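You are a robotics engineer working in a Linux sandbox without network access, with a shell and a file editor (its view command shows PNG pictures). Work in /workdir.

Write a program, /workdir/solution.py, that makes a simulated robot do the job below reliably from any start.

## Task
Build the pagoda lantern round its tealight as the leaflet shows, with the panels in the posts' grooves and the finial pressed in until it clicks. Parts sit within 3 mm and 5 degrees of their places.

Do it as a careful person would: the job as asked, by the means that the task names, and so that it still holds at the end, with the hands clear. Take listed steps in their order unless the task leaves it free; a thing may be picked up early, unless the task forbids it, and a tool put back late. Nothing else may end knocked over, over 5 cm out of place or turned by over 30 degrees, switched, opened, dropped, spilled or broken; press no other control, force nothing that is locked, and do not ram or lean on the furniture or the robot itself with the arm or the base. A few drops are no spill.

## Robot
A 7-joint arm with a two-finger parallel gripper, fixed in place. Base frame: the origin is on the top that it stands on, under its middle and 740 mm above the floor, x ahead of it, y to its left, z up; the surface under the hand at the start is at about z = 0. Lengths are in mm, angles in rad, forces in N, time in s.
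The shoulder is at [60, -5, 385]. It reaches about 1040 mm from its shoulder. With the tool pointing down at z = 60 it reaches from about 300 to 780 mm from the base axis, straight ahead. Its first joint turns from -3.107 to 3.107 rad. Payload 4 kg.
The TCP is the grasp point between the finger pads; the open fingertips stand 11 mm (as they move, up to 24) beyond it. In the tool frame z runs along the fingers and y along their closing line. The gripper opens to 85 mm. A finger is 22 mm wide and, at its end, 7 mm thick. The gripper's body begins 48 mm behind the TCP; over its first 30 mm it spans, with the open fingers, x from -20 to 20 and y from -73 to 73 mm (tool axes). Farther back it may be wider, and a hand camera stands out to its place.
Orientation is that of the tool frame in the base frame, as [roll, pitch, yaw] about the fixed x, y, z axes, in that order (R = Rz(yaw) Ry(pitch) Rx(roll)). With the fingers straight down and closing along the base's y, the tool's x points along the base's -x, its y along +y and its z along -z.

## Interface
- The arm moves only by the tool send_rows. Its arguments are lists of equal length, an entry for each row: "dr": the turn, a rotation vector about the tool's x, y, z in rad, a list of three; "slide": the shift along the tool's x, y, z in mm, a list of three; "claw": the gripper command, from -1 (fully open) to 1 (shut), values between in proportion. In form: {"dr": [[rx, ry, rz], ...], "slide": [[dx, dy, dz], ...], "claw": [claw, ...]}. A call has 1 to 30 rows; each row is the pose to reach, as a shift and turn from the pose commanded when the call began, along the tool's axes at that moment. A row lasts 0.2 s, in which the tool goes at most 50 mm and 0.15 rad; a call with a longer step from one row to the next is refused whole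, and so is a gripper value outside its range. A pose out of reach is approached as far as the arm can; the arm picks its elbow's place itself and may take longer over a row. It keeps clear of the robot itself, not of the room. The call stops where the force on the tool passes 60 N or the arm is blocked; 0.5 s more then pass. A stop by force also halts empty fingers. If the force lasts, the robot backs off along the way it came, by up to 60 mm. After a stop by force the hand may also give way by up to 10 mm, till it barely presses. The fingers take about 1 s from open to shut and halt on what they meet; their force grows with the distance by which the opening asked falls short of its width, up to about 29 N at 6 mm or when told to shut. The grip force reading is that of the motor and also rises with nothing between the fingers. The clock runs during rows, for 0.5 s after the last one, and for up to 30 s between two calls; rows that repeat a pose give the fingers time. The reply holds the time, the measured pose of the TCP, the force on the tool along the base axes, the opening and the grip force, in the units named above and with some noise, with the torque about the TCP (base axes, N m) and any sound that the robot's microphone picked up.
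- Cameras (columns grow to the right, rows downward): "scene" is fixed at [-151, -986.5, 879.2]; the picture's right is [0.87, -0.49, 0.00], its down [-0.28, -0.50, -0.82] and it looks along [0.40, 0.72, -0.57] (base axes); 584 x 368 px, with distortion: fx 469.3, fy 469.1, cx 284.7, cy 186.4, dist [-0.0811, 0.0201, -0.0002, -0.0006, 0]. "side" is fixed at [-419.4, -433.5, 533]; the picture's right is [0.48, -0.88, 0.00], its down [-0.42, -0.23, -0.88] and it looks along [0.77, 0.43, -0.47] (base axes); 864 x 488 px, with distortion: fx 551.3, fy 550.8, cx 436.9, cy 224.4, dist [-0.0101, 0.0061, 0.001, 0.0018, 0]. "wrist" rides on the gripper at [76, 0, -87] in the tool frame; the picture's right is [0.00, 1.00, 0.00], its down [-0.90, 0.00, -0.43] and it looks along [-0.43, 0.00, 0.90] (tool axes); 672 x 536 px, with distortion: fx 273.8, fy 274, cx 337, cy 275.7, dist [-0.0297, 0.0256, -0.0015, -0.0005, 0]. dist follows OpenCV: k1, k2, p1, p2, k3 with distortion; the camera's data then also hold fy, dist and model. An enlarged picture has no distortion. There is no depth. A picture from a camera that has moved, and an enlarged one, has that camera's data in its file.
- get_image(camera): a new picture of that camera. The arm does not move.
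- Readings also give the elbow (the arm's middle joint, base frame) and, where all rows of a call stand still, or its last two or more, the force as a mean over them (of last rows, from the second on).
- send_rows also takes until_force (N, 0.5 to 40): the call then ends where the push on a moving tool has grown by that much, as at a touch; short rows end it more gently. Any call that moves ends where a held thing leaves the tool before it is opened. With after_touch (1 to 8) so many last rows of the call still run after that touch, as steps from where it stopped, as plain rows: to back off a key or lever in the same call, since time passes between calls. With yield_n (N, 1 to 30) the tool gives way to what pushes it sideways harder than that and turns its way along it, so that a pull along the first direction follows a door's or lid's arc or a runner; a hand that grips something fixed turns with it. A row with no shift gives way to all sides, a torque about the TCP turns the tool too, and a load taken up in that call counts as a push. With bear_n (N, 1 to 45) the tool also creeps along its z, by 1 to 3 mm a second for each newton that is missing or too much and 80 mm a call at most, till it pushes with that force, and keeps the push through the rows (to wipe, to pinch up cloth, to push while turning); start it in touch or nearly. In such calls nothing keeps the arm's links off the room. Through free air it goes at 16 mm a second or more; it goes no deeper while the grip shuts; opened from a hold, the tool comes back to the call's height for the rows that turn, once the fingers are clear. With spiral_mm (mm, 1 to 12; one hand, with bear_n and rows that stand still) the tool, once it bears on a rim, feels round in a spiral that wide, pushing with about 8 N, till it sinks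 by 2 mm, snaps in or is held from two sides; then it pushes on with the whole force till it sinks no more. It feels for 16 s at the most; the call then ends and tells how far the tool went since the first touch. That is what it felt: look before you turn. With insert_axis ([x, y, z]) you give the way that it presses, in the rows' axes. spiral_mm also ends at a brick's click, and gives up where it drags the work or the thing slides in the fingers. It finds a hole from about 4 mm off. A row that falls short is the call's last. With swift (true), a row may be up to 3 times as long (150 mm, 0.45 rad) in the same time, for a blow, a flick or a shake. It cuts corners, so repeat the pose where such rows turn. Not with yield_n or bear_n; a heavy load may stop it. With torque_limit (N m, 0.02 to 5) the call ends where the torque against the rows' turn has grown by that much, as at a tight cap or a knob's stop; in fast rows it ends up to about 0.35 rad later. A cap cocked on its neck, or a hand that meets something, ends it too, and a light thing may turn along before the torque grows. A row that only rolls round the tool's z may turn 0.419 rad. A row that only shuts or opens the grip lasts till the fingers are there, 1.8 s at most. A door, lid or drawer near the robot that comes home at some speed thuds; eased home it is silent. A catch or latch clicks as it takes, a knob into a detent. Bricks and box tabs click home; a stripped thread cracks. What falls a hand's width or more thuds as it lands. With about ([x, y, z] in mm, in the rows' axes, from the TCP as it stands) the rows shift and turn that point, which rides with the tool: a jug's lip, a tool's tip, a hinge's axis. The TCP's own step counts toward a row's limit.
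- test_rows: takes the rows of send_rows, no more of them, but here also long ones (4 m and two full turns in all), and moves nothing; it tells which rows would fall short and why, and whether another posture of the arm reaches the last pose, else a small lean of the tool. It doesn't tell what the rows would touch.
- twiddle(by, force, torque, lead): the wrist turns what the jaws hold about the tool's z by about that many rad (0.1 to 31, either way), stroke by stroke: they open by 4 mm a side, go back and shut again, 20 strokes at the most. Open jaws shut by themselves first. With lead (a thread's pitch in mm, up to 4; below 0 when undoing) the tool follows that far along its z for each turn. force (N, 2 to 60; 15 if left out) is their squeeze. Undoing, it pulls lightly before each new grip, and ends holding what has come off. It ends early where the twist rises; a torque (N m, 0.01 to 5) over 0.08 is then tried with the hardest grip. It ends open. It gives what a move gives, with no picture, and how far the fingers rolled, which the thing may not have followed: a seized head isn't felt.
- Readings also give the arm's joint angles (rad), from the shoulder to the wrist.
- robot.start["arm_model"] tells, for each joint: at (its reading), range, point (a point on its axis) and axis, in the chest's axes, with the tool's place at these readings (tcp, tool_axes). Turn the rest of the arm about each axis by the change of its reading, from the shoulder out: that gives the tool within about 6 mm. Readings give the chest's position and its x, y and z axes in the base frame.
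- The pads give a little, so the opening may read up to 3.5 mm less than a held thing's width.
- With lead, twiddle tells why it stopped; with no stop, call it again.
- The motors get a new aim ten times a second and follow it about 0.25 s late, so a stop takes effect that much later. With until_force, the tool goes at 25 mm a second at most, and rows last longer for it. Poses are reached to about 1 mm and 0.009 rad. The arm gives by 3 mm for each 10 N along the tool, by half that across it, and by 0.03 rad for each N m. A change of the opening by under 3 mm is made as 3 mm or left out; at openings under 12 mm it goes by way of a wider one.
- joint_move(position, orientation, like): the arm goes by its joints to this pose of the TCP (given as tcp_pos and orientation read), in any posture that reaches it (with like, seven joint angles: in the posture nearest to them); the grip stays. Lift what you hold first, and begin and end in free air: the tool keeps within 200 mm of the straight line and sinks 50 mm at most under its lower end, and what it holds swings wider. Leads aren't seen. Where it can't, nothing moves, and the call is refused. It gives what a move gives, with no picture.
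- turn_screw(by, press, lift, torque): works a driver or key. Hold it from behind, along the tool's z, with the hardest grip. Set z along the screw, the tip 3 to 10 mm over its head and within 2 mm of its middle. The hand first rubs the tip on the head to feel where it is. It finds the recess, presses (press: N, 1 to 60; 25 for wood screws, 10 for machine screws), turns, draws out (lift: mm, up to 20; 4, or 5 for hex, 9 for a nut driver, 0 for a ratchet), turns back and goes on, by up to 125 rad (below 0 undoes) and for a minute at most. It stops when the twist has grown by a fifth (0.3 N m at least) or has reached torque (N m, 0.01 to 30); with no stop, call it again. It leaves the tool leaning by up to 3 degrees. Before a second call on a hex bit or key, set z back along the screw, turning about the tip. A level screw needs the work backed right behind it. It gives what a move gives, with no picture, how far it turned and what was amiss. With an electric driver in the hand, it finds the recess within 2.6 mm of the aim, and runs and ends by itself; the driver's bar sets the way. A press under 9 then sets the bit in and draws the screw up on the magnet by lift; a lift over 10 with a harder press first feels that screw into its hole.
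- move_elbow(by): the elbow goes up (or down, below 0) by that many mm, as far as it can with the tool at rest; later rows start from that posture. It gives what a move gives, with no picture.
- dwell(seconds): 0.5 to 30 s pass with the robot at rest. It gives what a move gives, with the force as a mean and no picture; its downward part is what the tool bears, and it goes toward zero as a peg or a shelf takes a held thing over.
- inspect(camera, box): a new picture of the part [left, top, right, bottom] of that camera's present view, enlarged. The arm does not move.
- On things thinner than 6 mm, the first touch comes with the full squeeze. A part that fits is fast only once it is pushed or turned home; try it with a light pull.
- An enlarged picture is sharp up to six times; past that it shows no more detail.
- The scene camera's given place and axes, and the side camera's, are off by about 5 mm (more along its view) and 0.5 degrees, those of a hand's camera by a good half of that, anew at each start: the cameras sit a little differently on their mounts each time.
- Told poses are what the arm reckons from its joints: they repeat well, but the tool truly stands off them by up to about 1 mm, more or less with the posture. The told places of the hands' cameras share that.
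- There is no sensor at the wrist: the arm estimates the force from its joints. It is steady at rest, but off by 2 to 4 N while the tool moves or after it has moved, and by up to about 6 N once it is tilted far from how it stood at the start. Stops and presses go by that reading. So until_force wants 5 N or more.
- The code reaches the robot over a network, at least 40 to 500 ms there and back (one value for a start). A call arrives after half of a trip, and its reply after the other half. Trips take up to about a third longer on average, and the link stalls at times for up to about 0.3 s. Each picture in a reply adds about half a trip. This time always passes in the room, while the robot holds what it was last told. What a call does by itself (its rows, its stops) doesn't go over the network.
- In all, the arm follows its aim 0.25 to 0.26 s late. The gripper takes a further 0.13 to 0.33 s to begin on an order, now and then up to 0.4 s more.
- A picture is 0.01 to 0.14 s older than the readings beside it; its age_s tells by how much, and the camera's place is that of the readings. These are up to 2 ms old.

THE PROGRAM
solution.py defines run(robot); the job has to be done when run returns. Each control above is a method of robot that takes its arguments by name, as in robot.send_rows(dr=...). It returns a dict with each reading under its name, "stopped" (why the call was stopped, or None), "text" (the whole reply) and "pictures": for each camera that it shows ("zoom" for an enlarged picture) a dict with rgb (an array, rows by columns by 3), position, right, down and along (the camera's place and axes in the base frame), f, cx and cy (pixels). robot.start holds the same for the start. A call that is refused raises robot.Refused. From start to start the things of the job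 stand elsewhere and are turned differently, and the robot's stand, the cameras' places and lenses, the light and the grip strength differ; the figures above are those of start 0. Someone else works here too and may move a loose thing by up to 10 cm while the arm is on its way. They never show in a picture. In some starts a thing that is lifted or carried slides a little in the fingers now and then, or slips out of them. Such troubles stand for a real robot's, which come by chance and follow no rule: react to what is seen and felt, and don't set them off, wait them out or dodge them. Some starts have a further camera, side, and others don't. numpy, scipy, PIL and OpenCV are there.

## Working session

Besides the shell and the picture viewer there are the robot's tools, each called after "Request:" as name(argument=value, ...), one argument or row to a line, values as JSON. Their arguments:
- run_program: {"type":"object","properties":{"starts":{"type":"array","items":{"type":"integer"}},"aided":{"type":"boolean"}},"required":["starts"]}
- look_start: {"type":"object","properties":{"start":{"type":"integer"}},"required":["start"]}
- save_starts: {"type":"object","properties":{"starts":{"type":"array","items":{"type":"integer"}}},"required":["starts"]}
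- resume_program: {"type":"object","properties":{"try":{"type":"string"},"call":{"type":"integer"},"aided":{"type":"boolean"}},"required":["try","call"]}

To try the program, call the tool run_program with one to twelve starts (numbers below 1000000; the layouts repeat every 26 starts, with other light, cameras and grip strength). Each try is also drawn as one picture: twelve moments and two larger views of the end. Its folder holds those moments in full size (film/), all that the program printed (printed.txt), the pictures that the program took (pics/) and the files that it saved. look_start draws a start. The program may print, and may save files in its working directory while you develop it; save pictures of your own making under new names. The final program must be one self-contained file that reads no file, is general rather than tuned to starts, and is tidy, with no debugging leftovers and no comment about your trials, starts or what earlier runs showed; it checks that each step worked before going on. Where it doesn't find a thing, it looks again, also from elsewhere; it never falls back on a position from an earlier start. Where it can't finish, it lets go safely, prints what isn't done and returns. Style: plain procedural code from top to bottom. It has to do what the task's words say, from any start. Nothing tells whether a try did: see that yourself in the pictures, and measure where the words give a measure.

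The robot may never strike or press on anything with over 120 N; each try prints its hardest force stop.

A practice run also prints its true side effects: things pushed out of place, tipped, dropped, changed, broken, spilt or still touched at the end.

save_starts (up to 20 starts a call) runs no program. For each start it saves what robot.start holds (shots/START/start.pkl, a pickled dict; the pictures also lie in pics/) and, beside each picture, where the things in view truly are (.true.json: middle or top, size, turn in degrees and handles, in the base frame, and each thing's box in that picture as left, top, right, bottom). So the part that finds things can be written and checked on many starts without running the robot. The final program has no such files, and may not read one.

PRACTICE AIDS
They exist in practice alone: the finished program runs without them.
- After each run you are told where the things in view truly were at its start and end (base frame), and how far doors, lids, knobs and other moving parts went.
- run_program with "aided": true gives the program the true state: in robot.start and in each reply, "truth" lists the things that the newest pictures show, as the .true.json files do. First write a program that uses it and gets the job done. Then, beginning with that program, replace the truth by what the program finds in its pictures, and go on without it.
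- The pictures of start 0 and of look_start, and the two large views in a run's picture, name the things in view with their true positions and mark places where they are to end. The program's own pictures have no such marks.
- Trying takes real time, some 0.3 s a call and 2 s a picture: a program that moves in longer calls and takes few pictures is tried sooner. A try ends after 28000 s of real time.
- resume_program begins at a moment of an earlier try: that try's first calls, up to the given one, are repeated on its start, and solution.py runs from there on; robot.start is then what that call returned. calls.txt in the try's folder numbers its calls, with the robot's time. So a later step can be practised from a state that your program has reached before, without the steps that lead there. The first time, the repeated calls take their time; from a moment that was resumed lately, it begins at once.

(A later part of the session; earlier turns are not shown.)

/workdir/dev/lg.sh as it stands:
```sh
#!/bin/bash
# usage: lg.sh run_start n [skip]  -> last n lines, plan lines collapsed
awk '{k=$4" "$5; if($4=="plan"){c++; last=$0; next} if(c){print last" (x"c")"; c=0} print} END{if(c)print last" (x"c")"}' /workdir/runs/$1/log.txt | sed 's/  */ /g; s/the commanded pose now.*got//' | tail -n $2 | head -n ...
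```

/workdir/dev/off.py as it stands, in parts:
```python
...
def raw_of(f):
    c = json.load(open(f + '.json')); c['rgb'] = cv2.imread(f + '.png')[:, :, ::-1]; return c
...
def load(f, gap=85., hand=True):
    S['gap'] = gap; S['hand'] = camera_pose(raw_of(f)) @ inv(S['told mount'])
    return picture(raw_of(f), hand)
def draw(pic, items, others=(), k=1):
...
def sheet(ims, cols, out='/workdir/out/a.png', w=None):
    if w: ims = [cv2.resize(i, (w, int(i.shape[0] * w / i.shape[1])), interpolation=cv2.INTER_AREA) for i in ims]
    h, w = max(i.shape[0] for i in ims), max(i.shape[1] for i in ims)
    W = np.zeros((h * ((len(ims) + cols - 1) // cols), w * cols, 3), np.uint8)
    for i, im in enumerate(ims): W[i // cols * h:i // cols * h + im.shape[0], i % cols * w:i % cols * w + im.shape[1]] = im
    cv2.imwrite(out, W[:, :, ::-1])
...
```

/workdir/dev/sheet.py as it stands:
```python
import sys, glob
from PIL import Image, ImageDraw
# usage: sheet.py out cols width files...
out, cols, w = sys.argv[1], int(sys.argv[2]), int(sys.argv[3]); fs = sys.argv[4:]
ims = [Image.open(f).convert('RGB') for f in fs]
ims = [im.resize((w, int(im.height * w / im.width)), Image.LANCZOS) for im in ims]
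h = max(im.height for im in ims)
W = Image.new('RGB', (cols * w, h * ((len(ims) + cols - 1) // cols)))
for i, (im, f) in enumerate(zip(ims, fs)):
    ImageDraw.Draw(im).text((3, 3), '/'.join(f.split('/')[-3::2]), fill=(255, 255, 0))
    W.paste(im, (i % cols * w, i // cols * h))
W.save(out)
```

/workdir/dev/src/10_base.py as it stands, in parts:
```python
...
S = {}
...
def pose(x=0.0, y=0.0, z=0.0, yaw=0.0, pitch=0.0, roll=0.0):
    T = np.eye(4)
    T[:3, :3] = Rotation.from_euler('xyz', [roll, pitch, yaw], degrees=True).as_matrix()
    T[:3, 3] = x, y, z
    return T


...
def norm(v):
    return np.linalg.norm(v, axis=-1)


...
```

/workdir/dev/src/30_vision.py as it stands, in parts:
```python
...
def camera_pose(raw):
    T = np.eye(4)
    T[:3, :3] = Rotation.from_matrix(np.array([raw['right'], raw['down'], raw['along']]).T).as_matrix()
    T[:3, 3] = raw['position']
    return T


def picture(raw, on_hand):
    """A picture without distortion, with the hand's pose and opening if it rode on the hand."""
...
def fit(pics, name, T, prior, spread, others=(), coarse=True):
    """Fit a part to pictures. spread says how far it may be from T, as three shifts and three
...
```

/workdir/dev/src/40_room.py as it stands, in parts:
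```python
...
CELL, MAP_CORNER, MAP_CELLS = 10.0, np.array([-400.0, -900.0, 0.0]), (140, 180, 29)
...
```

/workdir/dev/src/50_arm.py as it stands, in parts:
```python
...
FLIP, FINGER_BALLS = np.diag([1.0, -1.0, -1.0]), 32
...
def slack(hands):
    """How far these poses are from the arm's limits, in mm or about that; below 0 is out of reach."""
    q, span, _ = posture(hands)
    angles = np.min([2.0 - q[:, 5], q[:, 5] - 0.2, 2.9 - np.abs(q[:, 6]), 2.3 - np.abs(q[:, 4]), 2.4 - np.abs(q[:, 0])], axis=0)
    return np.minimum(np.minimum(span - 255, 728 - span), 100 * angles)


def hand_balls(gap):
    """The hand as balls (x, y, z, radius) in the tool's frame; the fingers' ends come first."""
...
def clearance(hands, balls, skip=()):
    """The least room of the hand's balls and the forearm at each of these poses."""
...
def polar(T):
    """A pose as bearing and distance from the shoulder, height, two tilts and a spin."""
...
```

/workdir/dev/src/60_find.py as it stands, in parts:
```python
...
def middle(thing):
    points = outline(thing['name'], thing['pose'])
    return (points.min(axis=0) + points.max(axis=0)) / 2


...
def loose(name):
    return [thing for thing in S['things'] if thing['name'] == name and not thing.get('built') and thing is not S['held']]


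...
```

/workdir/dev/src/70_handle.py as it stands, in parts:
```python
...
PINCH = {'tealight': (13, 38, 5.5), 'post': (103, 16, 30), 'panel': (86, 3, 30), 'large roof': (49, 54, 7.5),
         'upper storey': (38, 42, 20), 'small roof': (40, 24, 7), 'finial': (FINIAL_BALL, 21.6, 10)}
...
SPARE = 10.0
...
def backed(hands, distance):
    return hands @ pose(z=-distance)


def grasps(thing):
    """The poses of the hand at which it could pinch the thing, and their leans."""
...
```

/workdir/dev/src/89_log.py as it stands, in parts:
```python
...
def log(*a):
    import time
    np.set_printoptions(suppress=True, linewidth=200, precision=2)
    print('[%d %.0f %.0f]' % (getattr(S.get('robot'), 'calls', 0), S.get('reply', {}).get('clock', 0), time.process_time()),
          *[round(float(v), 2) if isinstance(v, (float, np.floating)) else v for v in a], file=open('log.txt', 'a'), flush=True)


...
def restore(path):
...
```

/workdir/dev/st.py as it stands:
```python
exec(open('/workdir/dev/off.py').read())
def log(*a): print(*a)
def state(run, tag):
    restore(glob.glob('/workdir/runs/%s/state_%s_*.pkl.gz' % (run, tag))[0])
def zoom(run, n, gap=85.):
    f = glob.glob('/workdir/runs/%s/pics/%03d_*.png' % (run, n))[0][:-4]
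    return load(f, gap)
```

```bash
cd /workdir; cat > dev/rp.py <<'EOF'
exec(open('/workdir/dev/st.py').read())
def records(run):
    out=[]; f=open('/workdir/runs/%s/fits.pkl'%run,'rb')
    idx=[(json.load(open(j)),j[:-5]) for j in sorted(glob.glob('/workdir/runs/%s/pics/*.json'%run)) if 'true' not in j]
    pos=np.array([c['position'] for c,_ in idx]); lens=np.array([(c['f'],c['cx'],c['cy']) for c,_ in idx])
    while True:
        try: r=pickle.load(f)
        except EOFError: break
        p=r['pic']; d=norm(pos-p['told'][:3,3])+norm(lens-np.r_[p['f'],p['centre']])
        r['file']=idx[int(d.argmin())][1]; r['run']=run; r['name']=r['args'][0]; out.append(r)
    return out
_c={}
def pic_of(r):
    S['mount'],S['wood']=r['mount'],r['wood']
    if _c.get('f')!=r['file']: _c.update(f=r['file'],p=picture(raw_of(r['file']),False))
    _c['p'].update(r['pic']); return _c['p']
def refit(r): return fit([pic_of(r)],*r['args'])
def show(r,T=None,k=1):
    im=draw(pic_of(r),[(r['name'],r['found'][0] if T is None else T)],r['args'][4],k)
    cv2.putText(im,'%s %d %s %.2f'%(r['run'],r['calls'],r['frames'][1] if r['frames'][0]=='measure' else r['frames'][0],r['found'][1]),(4,22),0,0.7,(255,255,0),2); return im
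EOF
cat > /tmp/t.py <<'EOF'
exec(open('/workdir/dev/rp.py').read())
R=[r for r in records('019_start4') if r['name']=='tealight' and 'take' in r['frames']][:3]
R+=[r for r in records('019_start3') if r['name']=='tealight' and r['calls'] in (88,97,110)][::2][:3]
sheet([show(r) for r in R],3,w=600)
EOF
python3 /tmp/t.py; grep REPLY runs/019_start4/log.txt | cut -c1-250 | head -5; dev/lg.sh 019_start4 22 | head -12
```

```text
[66 172 16] REPLY send_rows stopped in row 30: the force on the tool passed its limit at 63 N (the readings are from after the stop); the commanded pose is now the measured one {}
[67 180 16] REPLY send_rows stopped in row 5: the force on the tool passed its limit at 64 N (the readings are from after the stop); the commanded pose is now the measured one {}
[68 182 16] REPLY send_rows stopped in row 9: the force on the tool passed its limit at 60 N (the readings are from after the stop); the commanded pose is now the measured one {}
[70 190 16] REPLY send_rows stopped in row 24: the force on the tool passed its limit at 61 N (the readings are from after the stop); the commanded pose is now the measured one {}
[71 196 16] REPLY send_rows stopped in row 8: the force on the tool passed its limit at 60 N (the readings are from after the stop); the commanded pose is now the measured one {}
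[107 276 28] plan tealight cost 14.28 pick [ 11. 469. 32. -13. 9. 56.] place [ 32. 312. 50. 2. 16. -7.] (x1)
[110 280 29] take tealight [520.36 94.23 -0.36 -0.04 -0.08 0. ] moved [-0.14 -0.24 -0.31] 0.38 true ([521.0, 95.0, 17.0], -8.0, 0, [0.0, 33.0])
[114 287 30] examine tealight [520. 95. 0.] -> [520.39 94.71 -0.46 0.03 -0.02 -0. ] 0.58
[114 287 30] plan tealight cost 14.0 pick [ 12. 469. 32. -9. 13. 33.] place [ 32. 312. 50. 2. 16. -7.] (x1)
[117 295 30] take tealight [520.05 94.1 -0.5 0.05 -0.05 -0. ] moved [-0.34 -0.61 -0.04] 0.42 true ([521.0, 95.0, 17.0], -8.0, 0, [0.0, 33.0])
[121 302 31] examine tealight [520. 95. 0.] -> [520.34 94.66 -0.5 0.03 -0.01 -0. ] 0.58
[121 302 31] plan tealight cost 14.0 pick [ 12. 469. 32. -9. 13. 33.] place [ 32. 312. 50. 2. 16. -7.] (x1)
[124 309 31] take tealight [520.03 94.14 -0.54 0.06 -0.03 -0. ] moved [-0.31 -0.52 -0.04] 0.42 true ([521.0, 95.0, 17.0], -8.0, 0, [0.0, 33.0])
[128 316 32] examine tealight [520. 95. 0.] -> [520.49 94.69 -0.49 0.03 -0.01 -0. ] 0.57
[128 316 32] plan tealight cost 14.0 pick [ 12. 469. 32. -9. 13. 33.] place [ 32. 312. 50. 2. 16. -7.] (x1)
[131 324 33] take tealight [520.11 93.97 -0.61 0.08 -0.05 -0. ] moved [-0.38 -0.72 -0.12] 0.43 true ([521.0, 95.0, 17.0], -8.0, 0, [0.0, 33.0])
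[135 330 34] examine tealight [520. 95. 0.] -> [520.29 94.57 -0.55 0.03 -0. -0. ] 0.59
```

View /workdir/out/a.png

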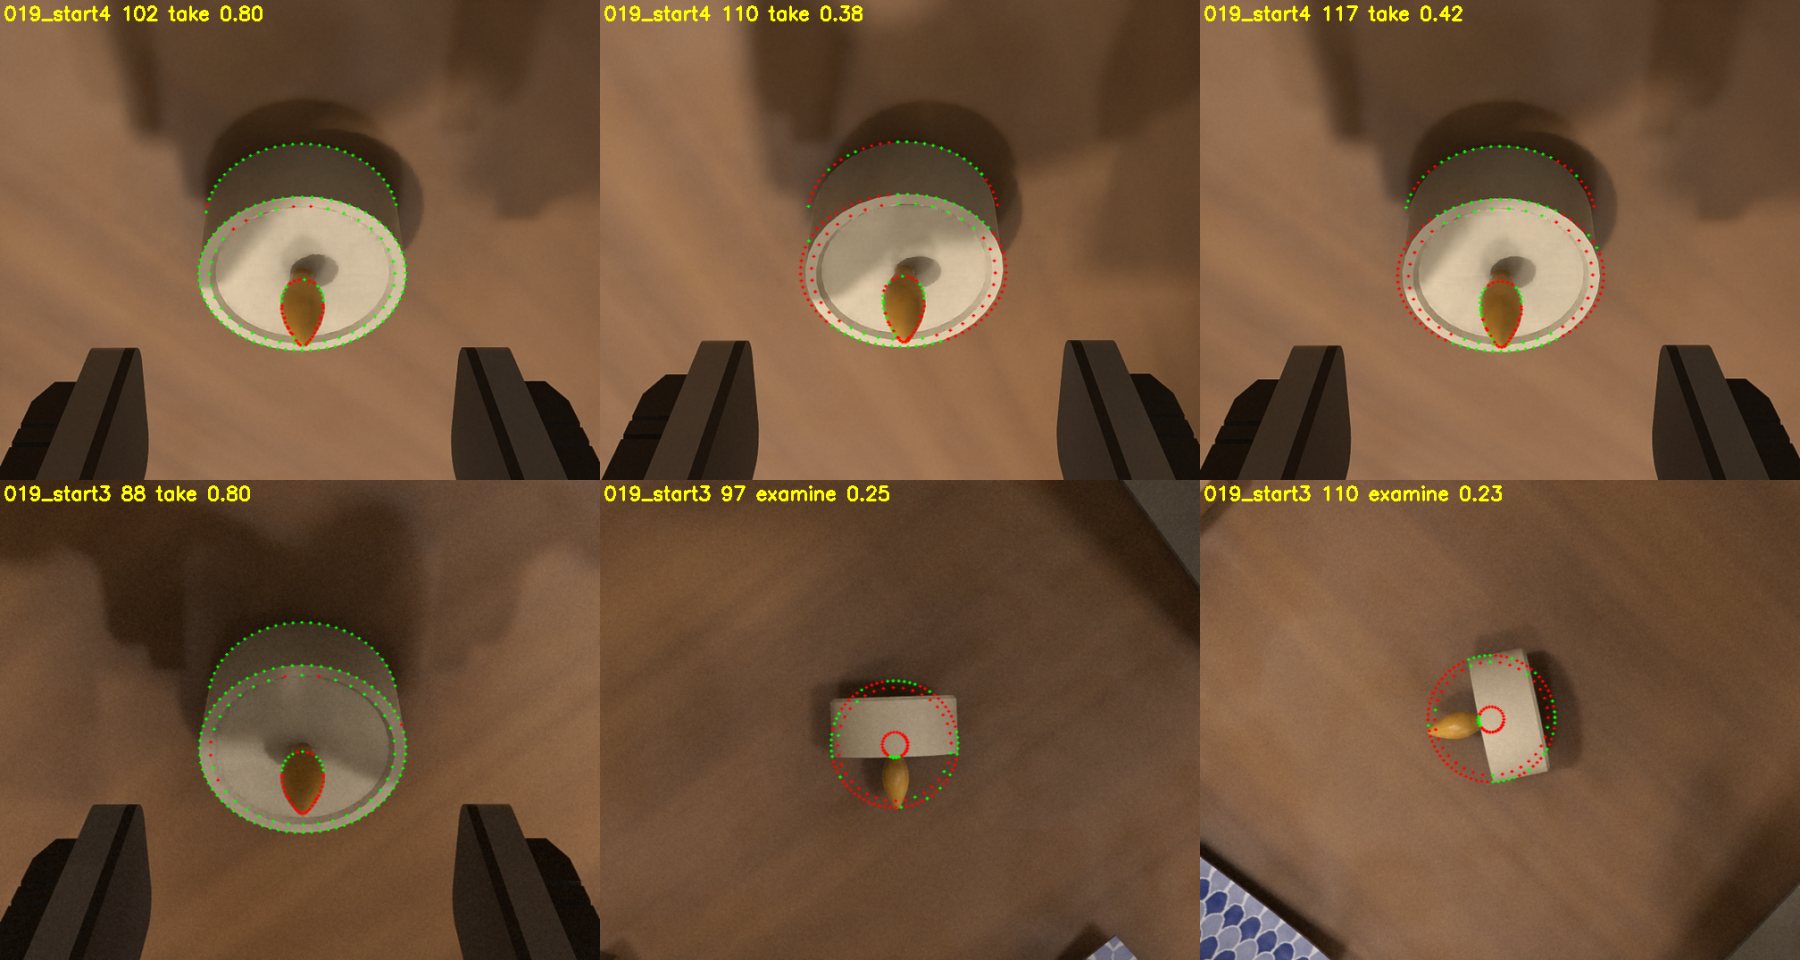

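```bash
cd /workdir
dev/lg.sh 019_start4 200 | awk -F'[][ ]' '$2>=58 && $2<=84' | cut -c1-140; ls runs/019_start4/film; dev/lg.sh 019_start2 200 | awk -F'[][ ]' '$2>=66 && $2<=113' | cut -c1-180; sed -n 64,76p runs/019_start4/calls.txt
```

```text
[60 151 15] examine panel [-80. -87.5 82.5] -> [-86.62 -89.26 8.01 -0.25 -0.08 89.8 ] 0.44
[65 172 15] examine panel [185. 630. 90.] -> [185.85 635.17 8.03 -0.05 0.21 89.77] 0.91
[66 172 16] REPLY send_rows stopped in row 30: the force on the tool passed its limit at 63 N (the readings are from after the stop); the co
[67 180 16] REPLY send_rows stopped in row 5: the force on the tool passed its limit at 64 N (the readings are from after the stop); the com
[68 182 16] REPLY send_rows stopped in row 9: the force on the tool passed its limit at 60 N (the readings are from after the stop); the com
[70 190 16] REPLY send_rows stopped in row 24: the force on the tool passed its limit at 61 N (the readings are from after the stop); the co
[71 196 16] REPLY send_rows stopped in row 8: the force on the tool passed its limit at 60 N (the readings are from after the stop); the com
[74 204 16] examine post [347.5 597.5 0. ] -> [345.89 596.46 7.88 0.01 -0.07 -0.75] 0.93
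[75 204 17] examine post [347.5 545. 0. ] -> [345.57 542.58 7.88 0.07 -0.07 -0.21] 0.75
[76 204 18] examine post [345. 487.5 0. ] -> [345.63 489.31 7.79 0.49 -0.22 -0.29] 0.83
[77 204 18] examine post [347.5 650. 0. ] -> [346.09 650.5 8.07 0.09 -0.08 -0.87] 0.88
[78 204 20] REPLY send_rows stopped in row 26: the force on the tool passed its limit at 62 N (the readings are from after the stop); the co
[79 216 20] REPLY send_rows stopped in row 5: the force on the tool passed its limit at 84 N (the readings are from after the stop); the com
[83 226 20] examine upper storey [ 165. -685. 45.] -> [ 159.99 -693.24 0.01 0. -0.01 43.48] 0.24
00_0s.png
01_23s.png
02_47s.png
03_68s.png
04_90s.png
05_116s.png
06_151s.png
07_181s.png
08_224s.png
09_270s.png
10_320s.png
11_376s.png
[66 144 17] examine post [630. 210. 0.] -> [628.72 210.99 7.83 -0.1 -0.53 45.64] 0.85
[71 160 18] examine post [-150. -217.5 0. ] -> [-150.52 -217.29 8. -0.02 -0.03 0.34] 0.0
[75 174 18] examine post [590. 172.5 0. ] -> [589.63 172.5 7.96 -0.05 -0.04 44.9 ] 0.8
[79 185 20] examine upper storey [ 207.5 -425. 45. ] -> [ 207.68 -428.01 1.15 0. 0. 51.84] 0.93
[83 194 21] examine tealight [ 165. -152.5 0. ] -> [ 165.53 -152.94 0.44 -0.12 0. -0. ] 1.0
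[87 205 24] examine finial [ 189.57 -382.07 -45. ] -> [ 192.32 -386.32 15.93 -179.99 74.97 -51.23] 0.81
[91 215 26] examine holder [115. -32.5 0. ] -> [117.18 -33.15 0. -0. -0. 25.51] 0.11
[91 215 26] plan tealight cost 22.72 pick [-56. 189. 33. 7. 31. -12.] place [ 28. 329. 51. -3. 32. 6.] (x1)
[94 225 27] take tealight [ 165.13 -152.38 0.11 -0.04 0.06 0. ] moved [-0.4 0.56 -0.33] 0.77 true ([165.0, -152.0, 17.0], 157.0, 0, [0.0, 33.0])
[97 232 27] gap 37.6 29.3 [-0.04 0.07 -0.08]
[100 240 27] held tealight [0.33 0.04 0.23] [ 0. -0.27 0. ] 0.76
[100 240 27] base plinth [348.09 152.85 0.01 -0.05 -0.02 11.08] [-0.04 -0.08 0.19] 0.87
[102 244 27] lined up [-0.07 -0.43] [ 0.09 -0.38 0.06]
[103 248 27] lowered [0.14 0.15 0.52] [ 0.16 -0.02 0.01] True [-0.1, -0.9, 1.8]
[106 252 27] placed tealight [ 0.32 -0.05 0.21 -0.01 0.02 -0. ] 0.69 true ([348.0, 153.0, 35.0], -102.0, 0, [18.0, 51.0])
[106 252 28] plan post cost 20.36 pick [ 19. 554. 122. -29. -14. 116.] place [ 20. 271. 122. 31. -5. -99.] (x4)
[108 255 28] REPLY send_rows None {'out of reach, approached as far as the arm can': 'row 9 (row 9: joint 1 at its end (1 is at the shoulder); short by 13.0 mm and 0.07 rad)'}
[108 257 28] NO ROUTE to pick [ 28. 431. 174. -7. 22. 30.]
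[108 257 28] plan post cost 33.97 pick [ 25. 702. 120. -43. -16. 110.] place [ 20. 271. 120. 45. -7. -99.] (x1)
[110 259 28] REPLY send_rows None {'out of reach, approached as far as the arm can': 'row 2 (row 2: joint 1 at its end (1 is at the shoulder); short by 12.0 mm and 0.07 rad)'}
[110 260 28] NO ROUTE to pick [ 27. 432. 174. -8. 22. 31.]
[110 260 28] plan post cost 38.91 pick [ 25. 702. 121. -38. -14. -70.] place [ 34. 385. 121. -37. 15. -112.] (x1)
[112 261 28] REPLY send_rows None {'out of reach, approached as far as the arm can': 'row 2 (row 2: joint 1 at its end (1 is at the shoulder); short by 9.0 mm and 0.07 rad)'}
[112 262 28] NO ROUTE to pick [ 27. 435. 174. -7. 21. 30.]
[112 262 28] plan post cost 42.12 pick [ 24. 704. 123. -22. -8. 110.] place [ 22. 278. 123. 4. 24. -11.] (x1)
64 171.8 s get_image
65 172.3 s inspect
66 179.8 s send_rows
67 181.5 s send_rows
68 183.9 s send_rows
69 190.4 s send_rows
70 195.9 s send_rows
71 198.2 s send_rows
72 204.5 s send_rows
73 204.7 s get_image
74 205.2 s inspect
75 205.8 s inspect
76 206.6 s inspect
```

View /workdir/runs/019_start4/film.png

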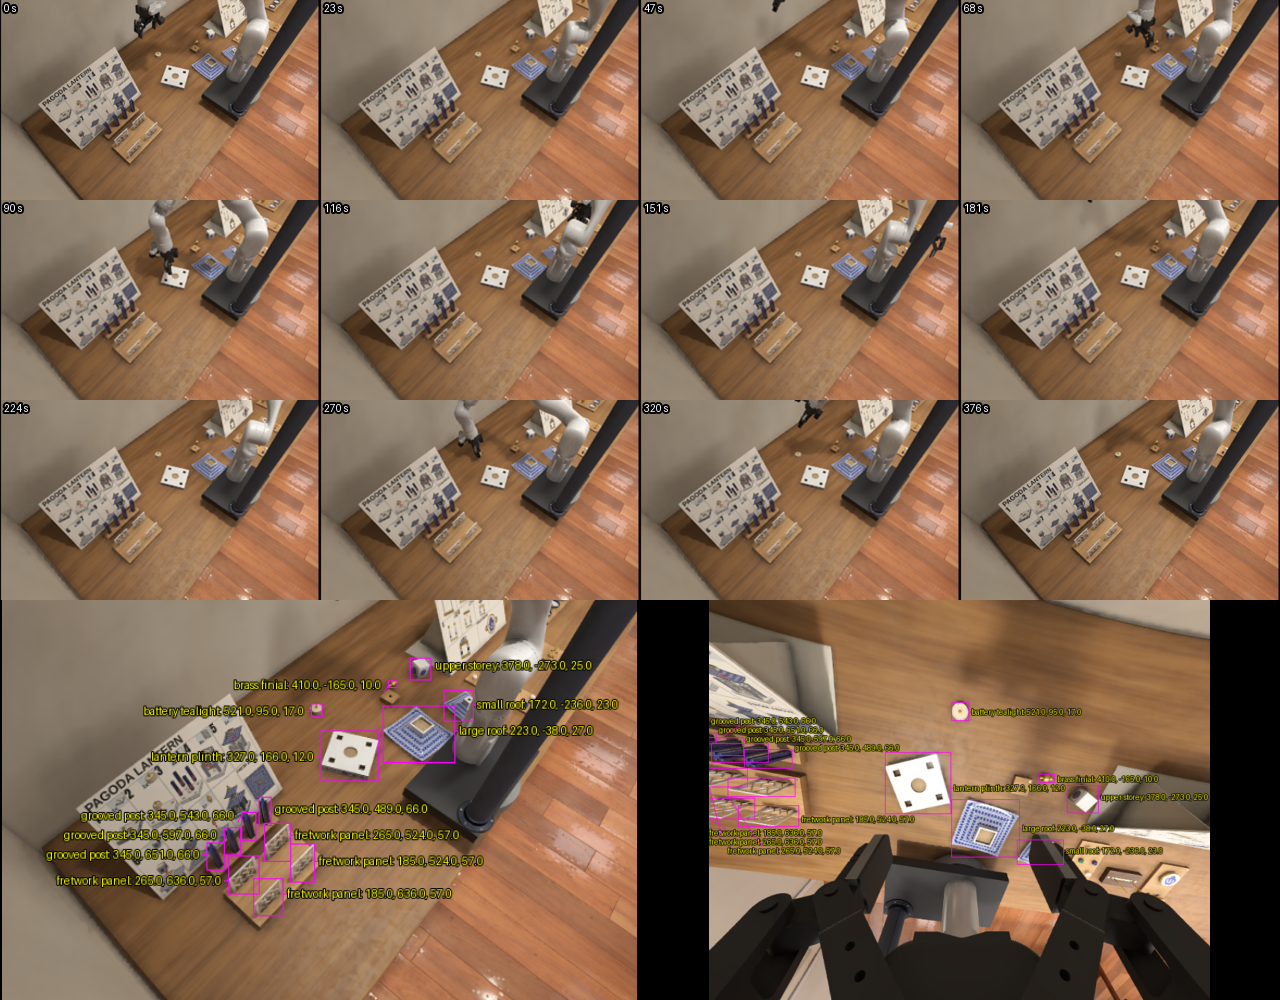

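```bash
cd /workdir; cat > dev/why.py <<'EOF'
exec(open('/workdir/dev/rp.py').read())
def last_state(run):
    fs=sorted(glob.glob('/workdir/runs/%s/state_*'%run),key=lambda f:int(f.split('_')[-1].split('.')[0])); restore(fs[-1]); return fs[-1]
def why(hands,width,thing,leans=None,top=8):
    balls=hand_balls(width+SPARE); rows=[]
    stages=[hands,backed(hands,25),backed(hands,50),pose(z=30)@hands]
    reach=np.min([slack(s) for s in stages],axis=0)
    fing=np.min([clearance(s,balls[:FINGER_BALLS],(thing,)) for s in stages],axis=0)
    body=np.min([clearance(s,balls[FINGER_BALLS:],(thing,)) for s in stages],axis=0)
    D=S['distance']; S['distance']=D*0+200
    body2=np.min([clearance(s,balls[FINGER_BALLS:],(thing,)) for s in stages],axis=0); S['distance']=D
    for i in np.argsort(-np.minimum(np.minimum(reach,body2),10))[:top]:
        print(polar(hands[i]).round(),None if leans is None else leans[i],'reach %.0f fingers %.1f body %.1f nomap %.1f'%(reach[i],fing[i],body[i],body2[i]))
def hmap(k=4,box=None):
    F=S['distance']==0
    H=F.shape[2]-np.argmax(F[:,:,::-1],axis=2); H[~F.any(axis=2)]=0
    im=cv2.applyColorMap((H*8).astype(np.uint8),cv2.COLORMAP_JET)[:,:,::-1].copy(); im[S['walls']<0]//=3
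    for t in S['things']:
        c=np.rint((middle(t)[:2]-MAP_CORNER[:2])/CELL).astype(int); im[c[0],c[1]]=255
    im[46,90]=(255,0,255)
    return cv2.resize(im[::-1,::-1],None,fx=k,fy=k,interpolation=0)
EOF
cat > /tmp/t.py <<'EOF'
exec(open('/workdir/dev/why.py').read())
ims=[]
for run,name in (('019_start0','post'),('019_start1','panel'),('019_start5','upper storey')):
    print(last_state(run)); th=loose(name)[0]; h,l=grasps(th); why(h,PINCH[name][1],th,l,7); ims.append(hmap(3.3))
sheet(ims,3)
EOF
python3 /tmp/t.py
```

```text
/workdir/runs/019_start0/state_5_170.pkl.gz
[  22.  767.  124.    6.  -15. -159.] 16 reach 23 fingers 5.6 body -36.0 nomap 40.0
[  22.  765.  123.    9.  -22. -159.] 24 reach 37 fingers 8.4 body -36.0 nomap 40.0
[  22.  764.  122.   12.  -30. -159.] 32 reach 25 fingers 9.5 body -35.1 nomap 40.0
[  22.  762.  121.   15.  -37. -158.] 40 reach 13 fingers 10.7 body -31.8 nomap 40.0
[  22.  761.  120.   17.  -43. -158.] 46 reach 17 fingers 11.6 body -28.7 nomap 39.7
[  22.  761.  119.   19.  -48. -158.] 52 reach 17 fingers 12.4 body -23.9 nomap 36.6
[ 22. 761. 120.  17. -43.  22.] -46 reach 17 fingers 11.6 body -28.7 nomap 39.7
/workdir/runs/019_start1/state_9_212.pkl.gz
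[-166.  155.  104.  -39.   10.   76.] 40 reach 26 fingers -11.0 body -2.1 nomap -2.1
[-166.  155.  105.  -31.    8.   76.] 32 reach -4 fingers -11.0 body 1.8 nomap 1.8
[-165.  156.  103.  -45.   12.   75.] 46 reach 31 fingers -11.0 body -5.3 nomap -5.3
[-165.  156.  102.  -50.   13.   75.] 52 reach 34 fingers -11.0 body -8.7 nomap -8.7
[-165.  156.  101.  -56.   15.   75.] 58 reach 37 fingers -11.0 body -12.2 nomap -12.2
[-166.  155.  105.  -31.    8. -104.] -32 reach -19 fingers -11.0 body 1.8 nomap 1.8
[-166.  155.  104.  -39.   10. -104.] -40 reach -21 fingers -11.0 body -2.1 nomap -2.1
/workdir/runs/019_start5/state_11_257.pkl.gz
[ -98.  164.   44.  -56.   16. -106.] -58 reach -24 fingers -17.0 body -29.0 nomap -29.0
[-98. 164.  44. -56.  16.  74.] 58 reach 66 fingers -17.0 body -29.0 nomap -29.0
[ -98.  164.   45.  -50.   15. -106.] -52 reach -23 fingers -17.2 body -30.5 nomap -30.5
[-98. 164.  45. -50.  15.  74.] 52 reach 54 fingers -17.2 body -30.5 nomap -30.5
[ -99.  162.   49.  -23.    6. -105.] -24 reach -24 fingers -17.3 body -30.8 nomap -30.8
[-99. 162.  49. -23.   6.  75.] 24 reach -24 fingers -17.3 body -30.8 nomap -30.8
[ -98.  163.   46.  -44.   13. -106.] -46 reach -21 fingers -17.5 body -32.3 nomap -32.3
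```

View /workdir/out/a.png

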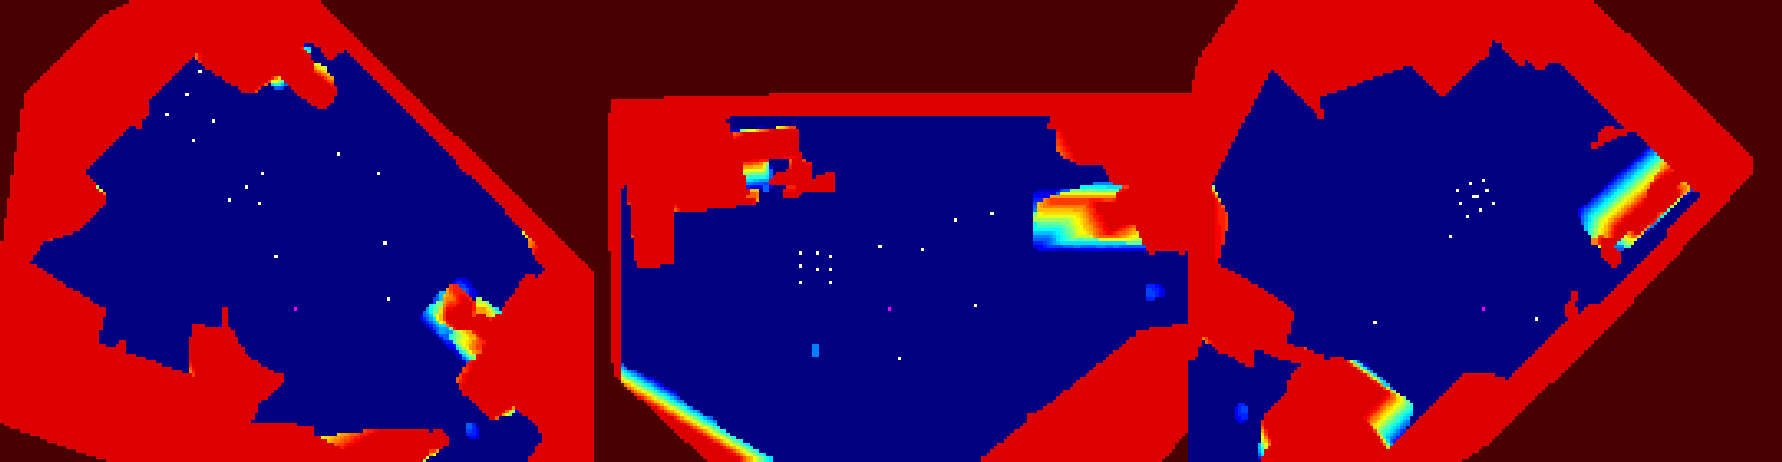

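```bash
cd /workdir; python3 dev/sheet.py out/b.png 3 600 $(ls runs/019_start0/pics/*_wrist.png | tail -2 | head -1) $(ls runs/019_start0/pics/*_wrist.png | sed -n 9p) runs/019_start0/pics/000_side.png  $(ls runs/019_start5/pics/*_wrist.png | tail -2 | head -1) $(ls runs/019_start5/pics/*_wrist.png | sed -n 3p) runs/019_start5/pics/000_scene.png
```

```text
(no output)
```

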